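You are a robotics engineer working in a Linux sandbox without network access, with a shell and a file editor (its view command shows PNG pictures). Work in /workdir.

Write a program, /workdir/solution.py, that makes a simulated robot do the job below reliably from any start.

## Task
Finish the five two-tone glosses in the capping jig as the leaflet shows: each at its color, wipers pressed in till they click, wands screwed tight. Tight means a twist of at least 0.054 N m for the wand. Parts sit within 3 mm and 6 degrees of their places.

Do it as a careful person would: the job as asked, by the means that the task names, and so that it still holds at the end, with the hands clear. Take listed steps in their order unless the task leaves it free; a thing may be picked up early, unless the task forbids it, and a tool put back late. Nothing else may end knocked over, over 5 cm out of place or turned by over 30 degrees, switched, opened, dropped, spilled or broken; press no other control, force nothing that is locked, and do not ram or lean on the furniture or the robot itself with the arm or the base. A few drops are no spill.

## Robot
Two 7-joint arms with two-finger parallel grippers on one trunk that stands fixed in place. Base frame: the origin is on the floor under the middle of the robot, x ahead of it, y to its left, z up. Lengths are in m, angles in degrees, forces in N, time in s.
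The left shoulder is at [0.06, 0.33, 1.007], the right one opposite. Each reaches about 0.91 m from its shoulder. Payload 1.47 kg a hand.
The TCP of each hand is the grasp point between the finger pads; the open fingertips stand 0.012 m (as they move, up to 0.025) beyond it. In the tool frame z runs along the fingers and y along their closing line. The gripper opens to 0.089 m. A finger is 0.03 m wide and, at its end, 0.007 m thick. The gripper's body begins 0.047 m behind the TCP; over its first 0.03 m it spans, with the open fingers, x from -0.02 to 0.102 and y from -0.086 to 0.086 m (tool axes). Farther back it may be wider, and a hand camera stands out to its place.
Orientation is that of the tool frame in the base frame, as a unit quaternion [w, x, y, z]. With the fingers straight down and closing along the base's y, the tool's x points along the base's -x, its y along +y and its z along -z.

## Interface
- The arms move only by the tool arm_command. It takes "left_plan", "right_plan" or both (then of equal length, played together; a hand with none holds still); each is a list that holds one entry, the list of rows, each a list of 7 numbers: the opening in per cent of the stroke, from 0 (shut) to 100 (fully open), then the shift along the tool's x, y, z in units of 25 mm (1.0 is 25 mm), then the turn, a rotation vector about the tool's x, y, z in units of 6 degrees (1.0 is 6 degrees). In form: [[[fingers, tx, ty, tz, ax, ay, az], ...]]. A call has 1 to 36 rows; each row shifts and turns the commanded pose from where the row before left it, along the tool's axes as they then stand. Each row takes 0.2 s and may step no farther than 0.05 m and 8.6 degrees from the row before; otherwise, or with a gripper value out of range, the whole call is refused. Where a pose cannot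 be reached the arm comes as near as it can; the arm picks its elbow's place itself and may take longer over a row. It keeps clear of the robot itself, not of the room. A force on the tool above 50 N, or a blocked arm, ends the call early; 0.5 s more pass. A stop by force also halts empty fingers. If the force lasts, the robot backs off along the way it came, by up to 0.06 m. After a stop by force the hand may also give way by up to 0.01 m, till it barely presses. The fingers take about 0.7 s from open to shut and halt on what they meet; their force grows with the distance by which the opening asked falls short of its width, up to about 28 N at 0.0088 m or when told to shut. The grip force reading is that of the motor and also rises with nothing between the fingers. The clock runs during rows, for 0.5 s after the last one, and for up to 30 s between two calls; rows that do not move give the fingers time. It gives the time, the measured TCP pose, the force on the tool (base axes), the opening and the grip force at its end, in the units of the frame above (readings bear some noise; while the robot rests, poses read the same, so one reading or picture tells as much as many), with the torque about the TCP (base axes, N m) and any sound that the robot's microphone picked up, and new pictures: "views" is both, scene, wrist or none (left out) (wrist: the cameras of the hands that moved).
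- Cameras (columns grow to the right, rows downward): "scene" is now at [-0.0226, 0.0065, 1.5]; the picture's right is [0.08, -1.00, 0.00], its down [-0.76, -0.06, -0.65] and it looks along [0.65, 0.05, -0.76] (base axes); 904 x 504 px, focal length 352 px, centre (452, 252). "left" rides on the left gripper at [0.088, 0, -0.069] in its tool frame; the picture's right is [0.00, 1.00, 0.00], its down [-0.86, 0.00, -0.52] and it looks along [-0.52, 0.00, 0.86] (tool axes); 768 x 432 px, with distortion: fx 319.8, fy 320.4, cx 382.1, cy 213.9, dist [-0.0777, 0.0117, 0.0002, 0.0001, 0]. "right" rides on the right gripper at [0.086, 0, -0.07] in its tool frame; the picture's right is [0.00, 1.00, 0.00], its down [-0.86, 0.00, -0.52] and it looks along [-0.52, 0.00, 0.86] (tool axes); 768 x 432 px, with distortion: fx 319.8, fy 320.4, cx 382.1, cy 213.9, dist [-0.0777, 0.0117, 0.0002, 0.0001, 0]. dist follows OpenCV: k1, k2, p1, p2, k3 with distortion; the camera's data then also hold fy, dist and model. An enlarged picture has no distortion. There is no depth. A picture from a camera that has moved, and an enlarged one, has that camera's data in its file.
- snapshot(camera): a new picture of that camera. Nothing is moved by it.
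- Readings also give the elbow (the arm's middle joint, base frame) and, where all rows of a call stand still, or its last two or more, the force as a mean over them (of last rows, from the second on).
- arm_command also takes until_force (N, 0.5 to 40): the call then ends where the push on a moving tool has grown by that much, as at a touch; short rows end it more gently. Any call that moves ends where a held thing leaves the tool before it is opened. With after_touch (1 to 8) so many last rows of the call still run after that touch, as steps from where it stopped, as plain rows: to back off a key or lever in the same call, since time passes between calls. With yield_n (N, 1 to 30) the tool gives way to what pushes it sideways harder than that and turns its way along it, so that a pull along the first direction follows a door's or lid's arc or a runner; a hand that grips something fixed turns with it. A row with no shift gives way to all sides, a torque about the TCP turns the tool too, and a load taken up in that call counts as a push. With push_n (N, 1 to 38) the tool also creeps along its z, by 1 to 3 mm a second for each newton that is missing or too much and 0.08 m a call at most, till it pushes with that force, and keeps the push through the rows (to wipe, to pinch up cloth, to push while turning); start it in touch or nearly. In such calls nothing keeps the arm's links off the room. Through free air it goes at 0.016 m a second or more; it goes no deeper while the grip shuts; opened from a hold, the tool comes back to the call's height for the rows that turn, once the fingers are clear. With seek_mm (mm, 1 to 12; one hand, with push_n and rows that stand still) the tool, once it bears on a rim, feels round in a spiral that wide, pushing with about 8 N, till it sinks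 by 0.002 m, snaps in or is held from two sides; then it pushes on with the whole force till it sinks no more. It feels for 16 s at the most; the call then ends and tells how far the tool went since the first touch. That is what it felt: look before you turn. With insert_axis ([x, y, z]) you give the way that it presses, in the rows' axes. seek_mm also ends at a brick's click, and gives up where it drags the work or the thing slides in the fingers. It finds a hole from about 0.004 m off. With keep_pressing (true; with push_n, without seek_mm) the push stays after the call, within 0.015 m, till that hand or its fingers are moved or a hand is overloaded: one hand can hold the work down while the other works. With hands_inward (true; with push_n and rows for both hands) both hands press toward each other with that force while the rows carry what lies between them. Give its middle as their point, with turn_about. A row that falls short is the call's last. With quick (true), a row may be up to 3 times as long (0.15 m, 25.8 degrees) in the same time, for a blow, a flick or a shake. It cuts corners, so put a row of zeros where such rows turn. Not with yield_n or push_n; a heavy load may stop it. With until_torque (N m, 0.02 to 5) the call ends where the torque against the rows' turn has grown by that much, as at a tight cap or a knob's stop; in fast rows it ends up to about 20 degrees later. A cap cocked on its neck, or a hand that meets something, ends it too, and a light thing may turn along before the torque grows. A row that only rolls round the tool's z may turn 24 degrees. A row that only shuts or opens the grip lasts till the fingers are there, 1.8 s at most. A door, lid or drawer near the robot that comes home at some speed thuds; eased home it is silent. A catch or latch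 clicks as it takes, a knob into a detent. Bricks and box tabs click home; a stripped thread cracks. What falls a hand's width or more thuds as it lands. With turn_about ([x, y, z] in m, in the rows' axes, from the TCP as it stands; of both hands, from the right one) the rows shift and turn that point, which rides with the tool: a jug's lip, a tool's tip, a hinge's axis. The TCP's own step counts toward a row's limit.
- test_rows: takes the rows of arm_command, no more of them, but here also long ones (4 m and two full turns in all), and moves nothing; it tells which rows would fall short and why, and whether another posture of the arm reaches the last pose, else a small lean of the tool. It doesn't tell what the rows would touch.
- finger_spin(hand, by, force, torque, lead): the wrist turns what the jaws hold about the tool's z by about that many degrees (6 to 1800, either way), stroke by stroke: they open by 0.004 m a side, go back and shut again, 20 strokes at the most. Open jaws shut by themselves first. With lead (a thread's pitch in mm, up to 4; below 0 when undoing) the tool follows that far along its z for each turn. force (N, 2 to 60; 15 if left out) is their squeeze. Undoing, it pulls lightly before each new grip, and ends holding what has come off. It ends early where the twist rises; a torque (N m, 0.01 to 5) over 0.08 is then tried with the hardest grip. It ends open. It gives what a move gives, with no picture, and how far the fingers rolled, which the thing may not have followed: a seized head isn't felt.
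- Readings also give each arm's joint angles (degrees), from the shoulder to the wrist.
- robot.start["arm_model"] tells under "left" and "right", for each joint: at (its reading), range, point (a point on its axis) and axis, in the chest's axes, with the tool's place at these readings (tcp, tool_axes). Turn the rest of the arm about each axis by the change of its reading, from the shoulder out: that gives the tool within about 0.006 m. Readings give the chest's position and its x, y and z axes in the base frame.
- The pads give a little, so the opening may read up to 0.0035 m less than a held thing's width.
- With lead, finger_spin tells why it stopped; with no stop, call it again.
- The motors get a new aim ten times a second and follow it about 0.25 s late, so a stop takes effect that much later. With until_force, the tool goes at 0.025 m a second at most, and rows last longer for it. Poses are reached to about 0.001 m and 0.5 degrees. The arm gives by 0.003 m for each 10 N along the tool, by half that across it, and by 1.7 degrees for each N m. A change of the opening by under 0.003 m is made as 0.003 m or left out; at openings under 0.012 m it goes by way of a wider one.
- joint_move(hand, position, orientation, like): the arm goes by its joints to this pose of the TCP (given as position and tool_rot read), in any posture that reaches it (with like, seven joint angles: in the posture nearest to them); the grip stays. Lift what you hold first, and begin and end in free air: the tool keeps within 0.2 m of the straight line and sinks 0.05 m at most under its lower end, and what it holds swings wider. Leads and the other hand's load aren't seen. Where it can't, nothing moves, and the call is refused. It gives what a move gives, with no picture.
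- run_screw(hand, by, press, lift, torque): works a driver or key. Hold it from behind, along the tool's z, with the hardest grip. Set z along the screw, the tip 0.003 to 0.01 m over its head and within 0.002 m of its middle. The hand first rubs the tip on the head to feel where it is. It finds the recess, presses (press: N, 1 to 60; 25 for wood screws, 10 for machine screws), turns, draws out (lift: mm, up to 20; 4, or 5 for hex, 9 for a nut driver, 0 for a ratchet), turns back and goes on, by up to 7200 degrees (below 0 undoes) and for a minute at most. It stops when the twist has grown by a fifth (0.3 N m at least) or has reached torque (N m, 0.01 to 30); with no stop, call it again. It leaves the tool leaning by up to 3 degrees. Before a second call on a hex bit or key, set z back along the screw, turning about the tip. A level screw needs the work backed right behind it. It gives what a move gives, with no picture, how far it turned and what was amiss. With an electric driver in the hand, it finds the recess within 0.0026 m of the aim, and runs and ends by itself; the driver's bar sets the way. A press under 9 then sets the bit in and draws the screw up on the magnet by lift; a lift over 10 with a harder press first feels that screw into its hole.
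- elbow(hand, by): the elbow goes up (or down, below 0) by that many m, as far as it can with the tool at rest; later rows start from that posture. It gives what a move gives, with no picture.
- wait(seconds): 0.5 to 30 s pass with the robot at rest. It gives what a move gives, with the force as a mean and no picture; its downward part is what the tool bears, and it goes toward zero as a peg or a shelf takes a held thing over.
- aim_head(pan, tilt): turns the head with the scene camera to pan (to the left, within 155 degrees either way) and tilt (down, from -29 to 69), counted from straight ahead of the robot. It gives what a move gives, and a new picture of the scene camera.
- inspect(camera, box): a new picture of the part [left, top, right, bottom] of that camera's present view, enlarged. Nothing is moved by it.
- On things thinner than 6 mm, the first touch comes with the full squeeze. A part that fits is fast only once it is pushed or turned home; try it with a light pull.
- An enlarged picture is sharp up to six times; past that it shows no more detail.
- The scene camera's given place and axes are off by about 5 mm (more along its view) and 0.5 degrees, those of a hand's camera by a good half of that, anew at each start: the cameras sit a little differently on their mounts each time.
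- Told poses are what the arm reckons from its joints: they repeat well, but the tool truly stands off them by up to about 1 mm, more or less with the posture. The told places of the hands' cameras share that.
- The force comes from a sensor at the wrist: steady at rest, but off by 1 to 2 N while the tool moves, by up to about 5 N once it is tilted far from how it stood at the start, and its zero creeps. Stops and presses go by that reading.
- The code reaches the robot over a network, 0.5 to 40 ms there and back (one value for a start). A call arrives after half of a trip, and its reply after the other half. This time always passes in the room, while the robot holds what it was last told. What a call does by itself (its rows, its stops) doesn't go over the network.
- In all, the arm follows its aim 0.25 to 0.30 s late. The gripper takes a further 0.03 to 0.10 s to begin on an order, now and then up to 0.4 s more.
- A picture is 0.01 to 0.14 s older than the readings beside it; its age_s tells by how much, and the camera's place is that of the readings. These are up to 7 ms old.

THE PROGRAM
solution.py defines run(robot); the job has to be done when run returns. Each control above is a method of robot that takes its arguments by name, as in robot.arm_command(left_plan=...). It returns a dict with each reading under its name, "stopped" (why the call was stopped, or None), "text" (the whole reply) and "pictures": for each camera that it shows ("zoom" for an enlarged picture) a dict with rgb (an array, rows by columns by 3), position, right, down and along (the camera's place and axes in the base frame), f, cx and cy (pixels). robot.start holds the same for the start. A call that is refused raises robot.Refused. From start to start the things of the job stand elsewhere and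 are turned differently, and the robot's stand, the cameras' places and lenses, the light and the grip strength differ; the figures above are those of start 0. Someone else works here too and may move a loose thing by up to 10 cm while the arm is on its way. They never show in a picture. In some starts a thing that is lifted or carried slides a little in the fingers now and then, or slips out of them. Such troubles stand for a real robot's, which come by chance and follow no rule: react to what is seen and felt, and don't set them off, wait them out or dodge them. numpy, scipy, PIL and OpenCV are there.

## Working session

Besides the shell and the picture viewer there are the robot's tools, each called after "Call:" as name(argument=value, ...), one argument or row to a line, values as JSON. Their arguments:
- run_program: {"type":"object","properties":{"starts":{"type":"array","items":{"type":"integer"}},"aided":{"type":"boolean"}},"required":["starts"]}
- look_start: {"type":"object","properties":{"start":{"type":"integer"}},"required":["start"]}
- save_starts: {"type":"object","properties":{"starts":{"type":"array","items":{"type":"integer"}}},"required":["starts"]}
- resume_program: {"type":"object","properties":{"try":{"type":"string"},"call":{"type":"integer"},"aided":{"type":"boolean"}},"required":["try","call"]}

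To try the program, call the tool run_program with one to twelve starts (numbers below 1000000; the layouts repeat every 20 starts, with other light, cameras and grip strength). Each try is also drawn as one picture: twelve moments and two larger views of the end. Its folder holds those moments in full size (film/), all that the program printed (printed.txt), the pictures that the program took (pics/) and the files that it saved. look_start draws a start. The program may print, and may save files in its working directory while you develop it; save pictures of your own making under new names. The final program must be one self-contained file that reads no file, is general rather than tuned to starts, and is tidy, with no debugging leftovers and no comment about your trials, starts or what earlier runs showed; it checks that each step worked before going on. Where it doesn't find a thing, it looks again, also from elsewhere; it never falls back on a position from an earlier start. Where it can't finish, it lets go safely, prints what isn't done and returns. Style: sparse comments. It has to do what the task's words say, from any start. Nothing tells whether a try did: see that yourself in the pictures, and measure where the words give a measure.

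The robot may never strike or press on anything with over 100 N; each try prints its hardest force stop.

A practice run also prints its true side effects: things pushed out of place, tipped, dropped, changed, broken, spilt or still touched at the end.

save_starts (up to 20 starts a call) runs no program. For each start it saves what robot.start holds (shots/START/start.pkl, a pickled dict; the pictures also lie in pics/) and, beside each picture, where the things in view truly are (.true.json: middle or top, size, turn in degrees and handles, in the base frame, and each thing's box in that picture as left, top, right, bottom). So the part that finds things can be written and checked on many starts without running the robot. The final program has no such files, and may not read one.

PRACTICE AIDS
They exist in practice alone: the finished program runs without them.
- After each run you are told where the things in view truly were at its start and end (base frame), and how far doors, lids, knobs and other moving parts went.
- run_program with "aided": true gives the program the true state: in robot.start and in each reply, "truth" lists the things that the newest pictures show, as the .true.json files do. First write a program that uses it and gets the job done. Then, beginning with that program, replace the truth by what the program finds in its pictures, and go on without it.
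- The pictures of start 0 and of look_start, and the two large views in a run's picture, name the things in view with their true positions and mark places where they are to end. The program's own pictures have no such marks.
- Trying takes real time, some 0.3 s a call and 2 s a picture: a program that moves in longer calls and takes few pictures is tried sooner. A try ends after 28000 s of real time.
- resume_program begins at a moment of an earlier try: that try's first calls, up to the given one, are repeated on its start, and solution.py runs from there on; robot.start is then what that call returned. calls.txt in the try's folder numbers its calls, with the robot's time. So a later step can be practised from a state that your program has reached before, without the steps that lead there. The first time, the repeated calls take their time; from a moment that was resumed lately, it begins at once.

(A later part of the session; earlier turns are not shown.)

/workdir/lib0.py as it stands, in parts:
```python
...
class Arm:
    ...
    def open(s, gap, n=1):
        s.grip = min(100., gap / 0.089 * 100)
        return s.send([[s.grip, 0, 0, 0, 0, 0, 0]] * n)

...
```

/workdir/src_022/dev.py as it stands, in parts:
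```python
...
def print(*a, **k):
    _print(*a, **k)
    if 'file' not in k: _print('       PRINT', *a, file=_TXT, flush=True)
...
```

Call:
run_program(
  starts=[310440,422723,537306,648152,759873,861319,972564,183627,294985,405791,516238,627496],
  aided=false,
)

```text
start 310440: the program ran to its end; ended at 905 s after 561 calls; force stops 0; side effects: none; picture: runs/026_start310440/film.png
truly, at the start (base frame, m): glitter gloss barrel middle [0.586, 0.333, 0.799], turned -95.0 degrees; glitter gloss barrel middle [0.59, 0.241, 0.799], turned -91.0 degrees; glitter gloss barrel middle [0.582, 0.424, 0.799], turned -87.0 degrees; glitter gloss barrel middle [0.564, 0.286, 0.799], turned -83.0 degrees; glitter gloss barrel middle [0.56, 0.377, 0.799], turned -79.0 degrees; wiper middle [0.538, -0.166, 0.772], turned -93.0 degrees; wand middle [0.618, -0.171, 0.809], turned -93.0 degrees; wiper middle [0.536, -0.212, 0.772], turned -93.0 degrees; wand middle [0.615, -0.216, 0.809], turned -93.0 degrees; wiper middle [0.533, -0.258, 0.772], turned -93.0 degrees; wand middle [0.613, -0.262, 0.809], turned -93.0 degrees; wiper middle [0.53, -0.304, 0.772], turned -93.0 degrees; wand middle [0.61, -0.308, 0.809], turned -93.0 degrees; wiper middle [0.528, -0.35, 0.772], turned -93.0 degrees; wand middle [0.608, -0.354, 0.809], turned -93.0 degrees; filled tube tray middle [0.574, 0.332, 0.766], turned -87.0 degrees
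truly, at the end (base frame, m): glitter gloss barrel middle [0.625, 0.15, 0.805], turned -92.0 degrees; glitter gloss barrel middle [0.625, 0.1, 0.805], turned -92.0 degrees; glitter gloss barrel middle [0.625, 0.05, 0.805], turned -92.0 degrees; glitter gloss barrel middle [0.625, 0.0, 0.805], turned -92.0 degrees; glitter gloss barrel middle [0.625, -0.05, 0.805], turned -92.0 degrees; wiper middle [0.625, 0.15, 0.835], turned -68.0 degrees; wand middle [0.625, 0.15, 0.825], turned 110.0 degrees; wiper middle [0.625, 0.1, 0.835], turned -75.0 degrees; wand middle [0.625, 0.1, 0.825], turned 111.0 degrees; wiper middle [0.625, 0.05, 0.835], turned -78.0 degrees; wand middle [0.625, 0.05, 0.825], turned 112.0 degrees; wiper middle [0.625, 0.0, 0.835], turned -74.0 degrees; wand middle [0.625, 0.0, 0.825], turned 113.0 degrees; wiper middle [0.625, -0.05, 0.835], turned -67.0 degrees; wand middle [0.625, -0.05, 0.825], turned 114.0 degrees; filled tube tray middle [0.574, 0.332, 0.766], turned -87.0 degrees

start 422723: the program ran to its end; ended at 908 s after 574 calls; force stops 0; side effects: none; picture: runs/026_start422723/film.png
truly, at the start (base frame, m): glitter gloss barrel middle [0.621, 0.291, 0.799], turned -101.0 degrees; glitter gloss barrel middle [0.616, 0.199, 0.799], turned -97.0 degrees; glitter gloss barrel middle [0.626, 0.383, 0.799], turned -93.0 degrees; glitter gloss barrel middle [0.595, 0.246, 0.799], turned -89.0 degrees; glitter gloss barrel middle [0.6, 0.338, 0.799], turned -85.0 degrees; wiper middle [0.576, -0.199, 0.772], turned -86.0 degrees; wand middle [0.656, -0.193, 0.809], turned -86.0 degrees; wiper middle [0.58, -0.245, 0.772], turned -86.0 degrees; wand middle [0.659, -0.239, 0.809], turned -86.0 degrees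; wiper middle [0.583, -0.291, 0.772], turned -86.0 degrees; wand middle [0.663, -0.284, 0.809], turned -86.0 degrees; wiper middle [0.587, -0.336, 0.772], turned -86.0 degrees; wand middle [0.666, -0.33, 0.809], turned -86.0 degrees; wand middle [0.67, -0.376, 0.809], turned -86.0 degrees; capping leaflet middle [0.599, 0.659, 0.893], turned -92.0 degrees; lid middle [0.78, 0.7, 0.791], turned -87.0 degrees
truly, at the end (base frame, m): glitter gloss barrel middle [0.675, 0.1, 0.805], turned -92.0 degrees; glitter gloss barrel middle [0.675, 0.05, 0.805], turned -92.0 degrees; glitter gloss barrel middle [0.675, 0.0, 0.805], turned -92.0 degrees; glitter gloss barrel middle [0.675, -0.05, 0.805], turned -92.0 degrees; glitter gloss barrel middle [0.675, -0.1, 0.805], turned -92.0 degrees; wiper middle [0.675, 0.1, 0.835], turned -75.0 degrees; wand middle [0.675, 0.1, 0.825], turned 114.0 degrees; wiper middle [0.675, 0.05, 0.835], turned -69.0 degrees; wand middle [0.675, 0.05, 0.825], turned 115.0 degrees; wiper middle [0.675, 0.0, 0.835], turned -63.0 degrees; wand middle [0.675, 0.0, 0.825], turned 116.0 degrees; wiper middle [0.675, -0.05, 0.835], turned -57.0 degrees; wand middle [0.675, -0.05, 0.825], turned 117.0 degrees; wiper middle [0.675, -0.1, 0.835], turned -54.0 degrees; wand middle [0.675, -0.1, 0.825], turned 118.0 degrees; filled tube tray middle [0.609, 0.292, 0.766], turned -93.0 degrees

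start 537306: the program ran to its end; ended at 931 s after 590 calls; force stops 0; side effects: none; picture: runs/026_start537306/film.png
truly, at the start (base frame, m): glitter gloss barrel middle [0.548, 0.441, 0.799], turned -108.0 degrees; glitter gloss barrel middle [0.532, 0.35, 0.799], turned -104.0 degrees; glitter gloss barrel middle [0.564, 0.532, 0.799], turned -100.0 degrees; glitter gloss barrel middle [0.516, 0.4, 0.799], turned -96.0 degrees; glitter gloss barrel middle [0.532, 0.49, 0.799], turned -92.0 degrees; wiper middle [0.531, -0.068, 0.772], turned -90.0 degrees; wand middle [0.611, -0.069, 0.809], turned -90.0 degrees; wiper middle [0.531, -0.114, 0.772], turned -90.0 degrees; wand middle [0.611, -0.115, 0.809], turned -90.0 degrees; wiper middle [0.531, -0.16, 0.772], turned -90.0 degrees; wand middle [0.611, -0.161, 0.809], turned -90.0 degrees; wiper middle [0.53, -0.206, 0.772], turned -90.0 degrees; wand middle [0.61, -0.207, 0.809], turned -90.0 degrees; wiper middle [0.53, -0.252, 0.772], turned -90.0 degrees; wand middle [0.61, -0.253, 0.809], turned -90.0 degrees; capping jig middle [0.625, 0.15, 0.777], turned -90.0 degrees
truly, at the end (base frame, m): glitter gloss barrel middle [0.625, 0.25, 0.805], turned -92.0 degrees; glitter gloss barrel middle [0.625, 0.2, 0.805], turned -92.0 degrees; glitter gloss barrel middle [0.625, 0.15, 0.805], turned -92.0 degrees; glitter gloss barrel middle [0.625, 0.1, 0.805], turned -92.0 degrees; glitter gloss barrel middle [0.625, 0.05, 0.805], turned -92.0 degrees; wiper middle [0.625, 0.25, 0.835], turned -57.0 degrees; wand middle [0.625, 0.25, 0.825], turned 115.0 degrees; wiper middle [0.625, 0.2, 0.835], turned -65.0 degrees; wand middle [0.625, 0.2, 0.825], turned 110.0 degrees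; wiper middle [0.625, 0.15, 0.835], turned -70.0 degrees; wand middle [0.625, 0.15, 0.825], turned 111.0 degrees; wiper middle [0.625, 0.1, 0.835], turned -73.0 degrees; wand middle [0.625, 0.1, 0.825], turned 112.0 degrees; wiper middle [0.625, 0.05, 0.835], turned -77.0 degrees; wand middle [0.625, 0.05, 0.825], turned 113.0 degrees; filled tube tray middle [0.536, 0.443, 0.766], turned -100.0 degrees

start 648152: the program ran to its end; ended at 986 s after 645 calls; force stops 0; side effects: none; picture: runs/026_start648152/film.png
truly, at the start (base frame, m): glitter gloss barrel middle [0.658, 0.394, 0.799], turned -89.0 degrees; glitter gloss barrel middle [0.672, 0.303, 0.799], turned -85.0 degrees; glitter gloss barrel middle [0.643, 0.484, 0.799], turned -81.0 degrees; glitter gloss barrel middle [0.641, 0.344, 0.799], turned -77.0 degrees; glitter gloss barrel middle [0.627, 0.435, 0.799], turned -73.0 degrees; wiper middle [0.619, -0.121, 0.772], turned -95.0 degrees; wand middle [0.698, -0.128, 0.809], turned -95.0 degrees; wiper middle [0.615, -0.167, 0.772], turned -95.0 degrees; wand middle [0.695, -0.173, 0.809], turned -95.0 degrees; wiper middle [0.611, -0.213, 0.772], turned -95.0 degrees; wand middle [0.691, -0.219, 0.809], turned -95.0 degrees; wiper middle [0.607, -0.259, 0.772], turned -95.0 degrees; wand middle [0.687, -0.265, 0.809], turned -95.0 degrees; wiper middle [0.604, -0.305, 0.772], turned -95.0 degrees; wand middle [0.683, -0.311, 0.809], turned -95.0 degrees; capping leaflet middle [0.637, 0.759, 0.893], turned -90.0 degrees
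truly, at the end (base frame, m): glitter gloss barrel middle [0.725, 0.2, 0.805], turned -92.0 degrees; glitter gloss barrel middle [0.725, 0.15, 0.805], turned -91.0 degrees; glitter gloss barrel middle [0.725, 0.1, 0.805], turned -91.0 degrees; glitter gloss barrel middle [0.725, 0.05, 0.805], turned -92.0 degrees; glitter gloss barrel middle [0.725, 0.0, 0.805], turned -92.0 degrees; wiper middle [0.725, 0.2, 0.835], turned -69.0 degrees; wand middle [0.725, 0.2, 0.825], turned 108.0 degrees; wiper middle [0.725, 0.15, 0.835], turned -68.0 degrees; wand middle [0.725, 0.15, 0.825], turned 107.0 degrees; wiper middle [0.725, 0.1, 0.835], turned -75.0 degrees; wand middle [0.725, 0.1, 0.825], turned 107.0 degrees; wiper middle [0.725, 0.05, 0.835], turned -81.0 degrees; wand middle [0.725, 0.05, 0.825], turned 107.0 degrees; wiper middle [0.725, 0.0, 0.835], turned -78.0 degrees; wand middle [0.725, 0.0, 0.825], turned 108.0 degrees; filled tube tray middle [0.646, 0.392, 0.766], turned -81.0 degrees

start 759873: the program ran to its end; ended at 988 s after 622 calls; force stops 0; side effects: none; picture: runs/026_start759873/film.png
truly, at the start (base frame, m): glitter gloss barrel middle [0.705, 0.347, 0.799], turned -95.0 degrees; glitter gloss barrel middle [0.71, 0.255, 0.799], turned -91.0 degrees; glitter gloss barrel middle [0.699, 0.439, 0.799], turned -87.0 degrees; glitter gloss barrel middle [0.683, 0.3, 0.799], turned -83.0 degrees; glitter gloss barrel middle [0.678, 0.391, 0.799], turned -79.0 degrees; wiper middle [0.638, -0.169, 0.772], turned -87.0 degrees; wand middle [0.717, -0.165, 0.809], turned -87.0 degrees; wiper middle [0.64, -0.215, 0.772], turned -87.0 degrees; wand middle [0.72, -0.211, 0.809], turned -87.0 degrees; wiper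 middle [0.642, -0.261, 0.772], turned -87.0 degrees; wand middle [0.722, -0.257, 0.809], turned -87.0 degrees; wiper middle [0.644, -0.307, 0.772], turned -87.0 degrees; wand middle [0.724, -0.303, 0.809], turned -87.0 degrees; wiper middle [0.646, -0.353, 0.772], turned -87.0 degrees; wand middle [0.726, -0.349, 0.809], turned -87.0 degrees; capping leaflet middle [0.664, 0.71, 0.893], turned -89.0 degrees
truly, at the end (base frame, m): glitter gloss barrel middle [0.725, 0.15, 0.805], turned -92.0 degrees; glitter gloss barrel middle [0.725, 0.1, 0.805], turned -92.0 degrees; glitter gloss barrel middle [0.725, 0.05, 0.805], turned -92.0 degrees; glitter gloss barrel middle [0.725, 0.0, 0.805], turned -92.0 degrees; glitter gloss barrel middle [0.725, -0.05, 0.805], turned -92.0 degrees; wiper middle [0.725, 0.15, 0.835], turned -59.0 degrees; wand middle [0.725, 0.15, 0.825], turned 112.0 degrees; wiper middle [0.725, 0.1, 0.835], turned -72.0 degrees; wand middle [0.725, 0.1, 0.825], turned 116.0 degrees; wiper middle [0.725, 0.05, 0.835], turned -68.0 degrees; wand middle [0.725, 0.05, 0.825], turned 114.0 degrees; wiper middle [0.725, 0.0, 0.835], turned -66.0 degrees; wand middle [0.725, 0.0, 0.825], turned 115.0 degrees; wiper middle [0.725, -0.05, 0.835], turned -61.0 degrees; wand middle [0.725, -0.05, 0.825], turned 115.0 degrees

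start 861319: the program ran to its end; ended at 988 s after 614 calls; force stops 0; side effects: none; picture: runs/026_start861319/film.png
truly, at the start (base frame, m): glitter gloss barrel middle [0.717, 0.286, 0.799], turned -94.0 degrees; glitter gloss barrel middle [0.723, 0.195, 0.799], turned -90.0 degrees; glitter gloss barrel middle [0.711, 0.378, 0.799], turned -86.0 degrees; glitter gloss barrel middle [0.696, 0.239, 0.799], turned -82.0 degrees; glitter gloss barrel middle [0.69, 0.331, 0.799], turned -78.0 degrees; wiper middle [0.601, -0.183, 0.772], turned -91.0 degrees; wand middle [0.681, -0.184, 0.809], turned -91.0 degrees; wiper middle [0.6, -0.229, 0.772], turned -91.0 degrees; wand middle [0.68, -0.23, 0.809], turned -91.0 degrees; wiper middle [0.599, -0.275, 0.772], turned -91.0 degrees; wand middle [0.679, -0.276, 0.809], turned -91.0 degrees; wiper middle [0.599, -0.321, 0.772], turned -91.0 degrees; wand middle [0.679, -0.322, 0.809], turned -91.0 degrees; wiper middle [0.598, -0.367, 0.772], turned -91.0 degrees; wand middle [0.678, -0.368, 0.809], turned -91.0 degrees; capping leaflet middle [0.642, 0.654, 0.893], turned -89.0 degrees
truly, at the end (base frame, m): glitter gloss barrel middle [0.725, 0.1, 0.805], turned -92.0 degrees; glitter gloss barrel middle [0.725, 0.05, 0.805], turned -92.0 degrees; glitter gloss barrel middle [0.725, 0.0, 0.805], turned -92.0 degrees; glitter gloss barrel middle [0.725, -0.05, 0.805], turned -92.0 degrees; glitter gloss barrel middle [0.725, -0.1, 0.805], turned -91.0 degrees; wiper middle [0.725, 0.1, 0.835], turned -76.0 degrees; wand middle [0.725, 0.1, 0.825], turned 107.0 degrees; wiper middle [0.725, 0.05, 0.835], turned -84.0 degrees; wand middle [0.725, 0.05, 0.825], turned 113.0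 degrees; wiper middle [0.725, 0.0, 0.835], turned -76.0 degrees; wand middle [0.725, 0.0, 0.825], turned 109.0 degrees; wiper middle [0.725, -0.05, 0.835], turned -87.0 degrees; wand middle [0.725, -0.05, 0.825], turned 110.0 degrees; wiper middle [0.725, -0.1, 0.835], turned -67.0 degrees; wand middle [0.725, -0.1, 0.825], turned 110.0 degrees; wand tray middle [0.645, -0.276, 0.787], turned -91.0 degrees

start 972564: the program ran to its end; ended at 927 s after 600 calls; force stops 0; side effects: none; picture: runs/026_start972564/film.png
truly, at the start (base frame, m): glitter gloss barrel middle [0.599, 0.341, 0.799], turned -107.0 degrees; glitter gloss barrel middle [0.584, 0.251, 0.799], turned -103.0 degrees; glitter gloss barrel middle [0.614, 0.432, 0.799], turned -99.0 degrees; glitter gloss barrel middle [0.568, 0.3, 0.799], turned -95.0 degrees; glitter gloss barrel middle [0.583, 0.391, 0.799], turned -91.0 degrees; wiper middle [0.595, -0.139, 0.772], turned -91.0 degrees; wand middle [0.675, -0.141, 0.809], turned -91.0 degrees; wiper middle [0.594, -0.185, 0.772], turned -91.0 degrees; wand middle [0.674, -0.187, 0.809], turned -91.0 degrees; wiper middle [0.593, -0.231, 0.772], turned -91.0 degrees; wand middle [0.673, -0.233, 0.809], turned -91.0 degrees; wiper middle [0.592, -0.277, 0.772], turned -91.0 degrees; wand middle [0.672, -0.279, 0.809], turned -91.0 degrees; wiper middle [0.591, -0.323, 0.772], turned -91.0 degrees; wand middle [0.671, -0.325, 0.809], turned -91.0 degrees; filled tube tray middle [0.587, 0.343, 0.766], turned -99.0 degrees
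truly, at the end (base frame, m): glitter gloss barrel middle [0.675, 0.15, 0.805], turned -92.0 degrees; glitter gloss barrel middle [0.675, 0.1, 0.805], turned -92.0 degrees; glitter gloss barrel middle [0.675, 0.05, 0.805], turned -92.0 degrees; glitter gloss barrel middle [0.675, 0.0, 0.805], turned -92.0 degrees; glitter gloss barrel middle [0.675, -0.05, 0.805], turned -92.0 degrees; wiper middle [0.675, 0.15, 0.835], turned -74.0 degrees; wand middle [0.675, 0.15, 0.825], turned 108.0 degrees; wiper middle [0.675, 0.1, 0.835], turned -68.0 degrees; wand middle [0.675, 0.1, 0.825], turned 108.0 degrees; wiper middle [0.675, 0.05, 0.835], turned -76.0 degrees; wand middle [0.675, 0.05, 0.825], turned 109.0 degrees; wiper middle [0.675, 0.0, 0.835], turned -75.0 degrees; wand middle [0.675, 0.0, 0.825], turned 110.0 degrees; wiper middle [0.675, -0.05, 0.835], turned -71.0 degrees; wand middle [0.675, -0.05, 0.825], turned 110.0 degrees; filled tube tray middle [0.587, 0.343, 0.766], turned -99.0 degrees

start 183627: the program ran to its end; ended at 901 s after 578 calls; force stops 0; side effects: none; picture: runs/026_start183627/film.png
truly, at the start (base frame, m): glitter gloss barrel middle [0.502, 0.25, 0.799], turned -94.0 degrees; glitter gloss barrel middle [0.508, 0.158, 0.799], turned -90.0 degrees; glitter gloss barrel middle [0.497, 0.341, 0.799], turned -86.0 degrees; glitter gloss barrel middle [0.481, 0.202, 0.799], turned -82.0 degrees; glitter gloss barrel middle [0.476, 0.294, 0.799], turned -78.0 degrees; wiper middle [0.396, -0.278, 0.772], turned -80.0 degrees; wand middle [0.475, -0.265, 0.809], turned -80.0 degrees; wiper middle [0.404, -0.324, 0.772], turned -80.0 degrees; wand middle [0.482, -0.31, 0.809], turned -80.0 degrees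; wiper middle [0.411, -0.369, 0.772], turned -80.0 degrees; wand middle [0.49, -0.356, 0.809], turned -80.0 degrees; wiper middle [0.419, -0.414, 0.772], turned -80.0 degrees; wand middle [0.498, -0.401, 0.809], turned -80.0 degrees; wiper middle [0.426, -0.46, 0.772], turned -80.0 degrees; wand middle [0.505, -0.447, 0.809], turned -80.0 degrees; capping jig middle [0.525, -0.05, 0.777], turned -90.0 degrees
truly, at the end (base frame, m): glitter gloss barrel middle [0.525, 0.05, 0.805], turned -92.0 degrees; glitter gloss barrel middle [0.525, 0.0, 0.805], turned -92.0 degrees; glitter gloss barrel middle [0.525, -0.05, 0.805], turned -92.0 degrees; glitter gloss barrel middle [0.525, -0.1, 0.805], turned -92.0 degrees; glitter gloss barrel middle [0.525, -0.15, 0.805], turned -92.0 degrees; wiper middle [0.525, 0.05, 0.835], turned -52.0 degrees; wand middle [0.525, 0.05, 0.825], turned 128.0 degrees; wiper middle [0.525, 0.0, 0.835], turned -40.0 degrees; wand middle [0.525, 0.0, 0.825], turned 131.0 degrees; wiper middle [0.525, -0.05, 0.835], turned -44.0 degrees; wand middle [0.525, -0.05, 0.825], turned 133.0 degrees; wiper middle [0.525, -0.1, 0.835], turned -49.0 degrees; wand middle [0.525, -0.1, 0.825], turned 133.0 degrees; wiper middle [0.525, -0.15, 0.835], turned -46.0 degrees; wand middle [0.525, -0.15, 0.825], turned 134.0 degrees; wand tray middle [0.456, -0.362, 0.787], turned -80.0 degrees

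start 294985: the program ran to its end; ended at 894 s after 575 calls; force stops 0; side effects: none; picture: runs/026_start294985/film.png
truly, at the start (base frame, m): glitter gloss barrel middle [0.54, 0.235, 0.799], turned -108.0 degrees; glitter gloss barrel middle [0.523, 0.145, 0.799], turned -104.0 degrees; glitter gloss barrel middle [0.557, 0.326, 0.799], turned -100.0 degrees; glitter gloss barrel middle [0.508, 0.194, 0.799], turned -96.0 degrees; glitter gloss barrel middle [0.525, 0.285, 0.799], turned -92.0 degrees; wiper middle [0.48, -0.273, 0.772], turned -96.0 degrees; wand middle [0.56, -0.282, 0.809], turned -96.0 degrees; wiper middle [0.475, -0.319, 0.772], turned -96.0 degrees; wand middle [0.555, -0.328, 0.809], turned -96.0 degrees; wiper middle [0.47, -0.365, 0.772], turned -96.0 degrees; wand middle [0.55, -0.373, 0.809], turned -96.0 degrees; wiper middle [0.465, -0.411, 0.772], turned -96.0 degrees; wand middle [0.545, -0.419, 0.809], turned -96.0 degrees; wiper middle [0.461, -0.456, 0.772], turned -96.0 degrees; wand middle [0.54, -0.465, 0.809], turned -96.0 degrees; wand tray middle [0.515, -0.37, 0.787], turned -96.0 degrees
truly, at the end (base frame, m): glitter gloss barrel middle [0.575, 0.05, 0.805], turned -92.0 degrees; glitter gloss barrel middle [0.575, 0.0, 0.805], turned -92.0 degrees; glitter gloss barrel middle [0.575, -0.05, 0.805], turned -92.0 degrees; glitter gloss barrel middle [0.575, -0.1, 0.805], turned -92.0 degrees; glitter gloss barrel middle [0.575, -0.15, 0.805], turned -92.0 degrees; wiper middle [0.575, 0.05, 0.835], turned -74.0 degrees; wand middle [0.575, 0.05, 0.825], turned 113.0 degrees; wiper middle [0.575, 0.0, 0.835], turned -68.0 degrees; wand middle [0.575, 0.0, 0.825], turned 114.0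 degrees; wiper middle [0.575, -0.05, 0.835], turned -69.0 degrees; wand middle [0.575, -0.05, 0.825], turned 116.0 degrees; wiper middle [0.575, -0.1, 0.835], turned -60.0 degrees; wand middle [0.575, -0.1, 0.825], turned 117.0 degrees; wiper middle [0.575, -0.15, 0.835], turned -55.0 degrees; wand middle [0.575, -0.15, 0.825], turned 118.0 degrees; wand tray middle [0.515, -0.37, 0.787], turned -96.0 degrees

start 405791: the program ran to its end; ended at 915 s after 578 calls; force stops 0; side effects: none; picture: runs/026_start405791/film.png
truly, at the start (base frame, m): glitter gloss barrel middle [0.585, 0.338, 0.799], turned -106.0 degrees; glitter gloss barrel middle [0.572, 0.247, 0.799], turned -102.0 degrees; glitter gloss barrel middle [0.598, 0.429, 0.799], turned -98.0 degrees; glitter gloss barrel middle [0.555, 0.296, 0.799], turned -94.0 degrees; glitter gloss barrel middle [0.568, 0.387, 0.799], turned -90.0 degrees; wiper middle [0.491, -0.17, 0.772], turned -82.0 degrees; wand middle [0.57, -0.158, 0.809], turned -82.0 degrees; wiper middle [0.498, -0.216, 0.772], turned -82.0 degrees; wand middle [0.577, -0.204, 0.809], turned -82.0 degrees; wiper middle [0.504, -0.261, 0.772], turned -82.0 degrees; wand middle [0.584, -0.249, 0.809], turned -82.0 degrees; wiper middle [0.511, -0.307, 0.772], turned -82.0 degrees; wand middle [0.59, -0.295, 0.809], turned -82.0 degrees; wiper middle [0.518, -0.352, 0.772], turned -82.0 degrees; wand middle [0.597, -0.34, 0.809], turned -82.0 degrees; wand tray middle [0.549, -0.255, 0.787], turned -82.0 degrees
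truly, at the end (base frame, m): glitter gloss barrel middle [0.625, 0.15, 0.805], turned -92.0 degrees; glitter gloss barrel middle [0.625, 0.1, 0.805], turned -92.0 degrees; glitter gloss barrel middle [0.625, 0.05, 0.805], turned -92.0 degrees; glitter gloss barrel middle [0.625, 0.0, 0.805], turned -92.0 degrees; glitter gloss barrel middle [0.625, -0.05, 0.805], turned -92.0 degrees; wiper middle [0.625, 0.15, 0.835], turned -68.0 degrees; wand middle [0.625, 0.15, 0.825], turned 118.0 degrees; wiper middle [0.625, 0.1, 0.835], turned -66.0 degrees; wand middle [0.625, 0.1, 0.825], turned 120.0 degrees; wiper middle [0.625, 0.05, 0.835], turned -58.0 degrees; wand middle [0.625, 0.05, 0.825], turned 122.0 degrees; wiper middle [0.625, 0.0, 0.835], turned -55.0 degrees; wand middle [0.625, 0.0, 0.825], turned 123.0 degrees; wiper middle [0.625, -0.05, 0.835], turned -48.0 degrees; wand middle [0.625, -0.05, 0.825], turned 126.0 degrees; wand tray middle [0.549, -0.255, 0.787], turned -82.0 degrees

start 516238: the program ran to its end; ended at 931 s after 607 calls; force stops 0; side effects: none; picture: runs/026_start516238/film.png
truly, at the start (base frame, m): glitter gloss barrel middle [0.532, 0.297, 0.799], turned -92.0 degrees; glitter gloss barrel middle [0.542, 0.206, 0.799], turned -88.0 degrees; glitter gloss barrel middle [0.522, 0.388, 0.799], turned -84.0 degrees; glitter gloss barrel middle [0.513, 0.249, 0.799], turned -80.0 degrees; glitter gloss barrel middle [0.503, 0.34, 0.799], turned -76.0 degrees; wiper middle [0.502, -0.188, 0.772], turned -92.0 degrees; wand middle [0.582, -0.191, 0.809], turned -92.0 degrees; wiper middle [0.5, -0.234, 0.772], turned -92.0 degrees; wand middle [0.58, -0.237, 0.809], turned -92.0 degrees; wiper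 middle [0.499, -0.28, 0.772], turned -92.0 degrees; wand middle [0.579, -0.282, 0.809], turned -92.0 degrees; wiper middle [0.497, -0.326, 0.772], turned -92.0 degrees; wand middle [0.577, -0.328, 0.809], turned -92.0 degrees; wiper middle [0.496, -0.372, 0.772], turned -92.0 degrees; wand middle [0.576, -0.374, 0.809], turned -92.0 degrees; wand tray middle [0.544, -0.281, 0.787], turned -92.0 degrees
truly, at the end (base frame, m): glitter gloss barrel middle [0.575, 0.1, 0.805], turned -92.0 degrees; glitter gloss barrel middle [0.575, 0.05, 0.805], turned -92.0 degrees; glitter gloss barrel middle [0.575, 0.0, 0.805], turned -92.0 degrees; glitter gloss barrel middle [0.575, -0.05, 0.805], turned -92.0 degrees; glitter gloss barrel middle [0.575, -0.1, 0.805], turned -92.0 degrees; wiper middle [0.575, 0.1, 0.835], turned -71.0 degrees; wand middle [0.575, 0.1, 0.825], turned 113.0 degrees; wiper middle [0.575, 0.05, 0.835], turned -73.0 degrees; wand middle [0.575, 0.05, 0.825], turned 112.0 degrees; wiper middle [0.575, 0.0, 0.835], turned -90.0 degrees; wand middle [0.575, 0.0, 0.825], turned 114.0 degrees; wiper middle [0.575, -0.05, 0.835], turned -67.0 degrees; wand middle [0.575, -0.05, 0.825], turned 103.0 degrees; wiper middle [0.575, -0.1, 0.835], turned -61.0 degrees; wand middle [0.575, -0.1, 0.825], turned 116.0 degrees; filled tube tray middle [0.52, 0.296, 0.766], turned -84.0 degrees

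start 627496: the program ran to its end; ended at 915 s after 578 calls; force stops 0; side effects: none; picture: runs/026_start627496/film.png
truly, at the start (base frame, m): glitter gloss barrel middle [0.644, 0.279, 0.799], turned -99.0 degrees; glitter gloss barrel middle [0.643, 0.187, 0.799], turned -95.0 degrees; glitter gloss barrel middle [0.646, 0.371, 0.799], turned -91.0 degrees; glitter gloss barrel middle [0.62, 0.233, 0.799], turned -87.0 degrees; glitter gloss barrel middle [0.621, 0.325, 0.799], turned -83.0 degrees; wiper middle [0.576, -0.198, 0.772], turned -92.0 degrees; wand middle [0.655, -0.201, 0.809], turned -92.0 degrees; wiper middle [0.574, -0.244, 0.772], turned -92.0 degrees; wand middle [0.654, -0.247, 0.809], turned -92.0 degrees; wiper middle [0.573, -0.29, 0.772], turned -92.0 degrees; wand middle [0.653, -0.293, 0.809], turned -92.0 degrees; wiper middle [0.571, -0.336, 0.772], turned -92.0 degrees; wand middle [0.651, -0.339, 0.809], turned -92.0 degrees; wiper middle [0.57, -0.382, 0.772], turned -92.0 degrees; wand middle [0.65, -0.385, 0.809], turned -92.0 degrees; capping leaflet middle [0.603, 0.66, 0.893], turned -91.0 degrees
truly, at the end (base frame, m): glitter gloss barrel middle [0.675, 0.1, 0.805], turned -91.0 degrees; glitter gloss barrel middle [0.675, 0.05, 0.805], turned -92.0 degrees; glitter gloss barrel middle [0.675, 0.0, 0.805], turned -92.0 degrees; glitter gloss barrel middle [0.675, -0.05, 0.805], turned -92.0 degrees; glitter gloss barrel middle [0.675, -0.1, 0.805], turned -92.0 degrees; wiper middle [0.675, 0.1, 0.835], turned -71.0 degrees; wand middle [0.675, 0.1, 0.825], turned 110.0 degrees; wiper middle [0.675, 0.05, 0.835], turned -85.0 degrees; wand middle [0.675, 0.05, 0.825], turned 110.0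 degrees; wiper middle [0.675, 0.0, 0.835], turned -77.0 degrees; wand middle [0.675, 0.0, 0.825], turned 111.0 degrees; wiper middle [0.675, -0.05, 0.835], turned -70.0 degrees; wand middle [0.675, -0.05, 0.825], turned 112.0 degrees; wiper middle [0.675, -0.1, 0.835], turned -63.0 degrees; wand middle [0.675, -0.1, 0.825], turned 113.0 degrees; wand tray middle [0.618, -0.292, 0.787], turned -92.0 degrees
```

```bash
cd /workdir && md5sum solution.py runs/026_start627496/solution.py && cat runs/02[126]_*/printed.txt | wc -c && grep -nE "open\(|pickle|truth|import os" solution.py; python3 - <<'E'
from PIL import Image
import glob, json
rows=[]
for d in sorted(glob.glob('runs/026_*')):
    im=Image.open(sorted(glob.glob(d+'/film/*.png'))[-1]); rows.append(im)
print(rows[0].size)
E
```

```text
c66ab17f354b4d259c04e7e36d98d5ad  solution.py
c66ab17f354b4d259c04e7e36d98d5ad  runs/026_start627496/solution.py
0
(640, 400)
```

View /workdir/runs/026_start516238/film.png

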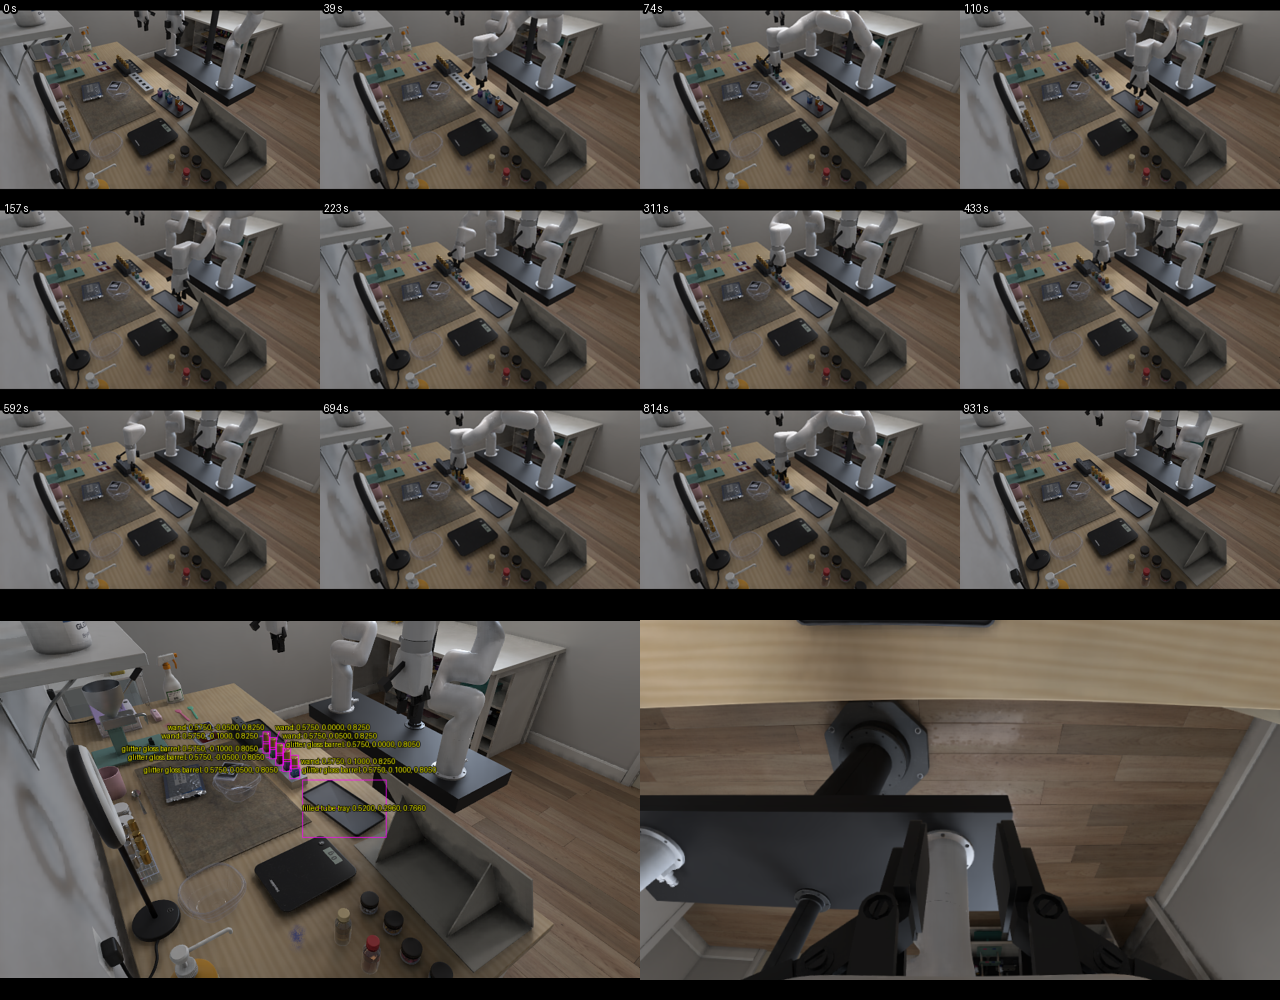

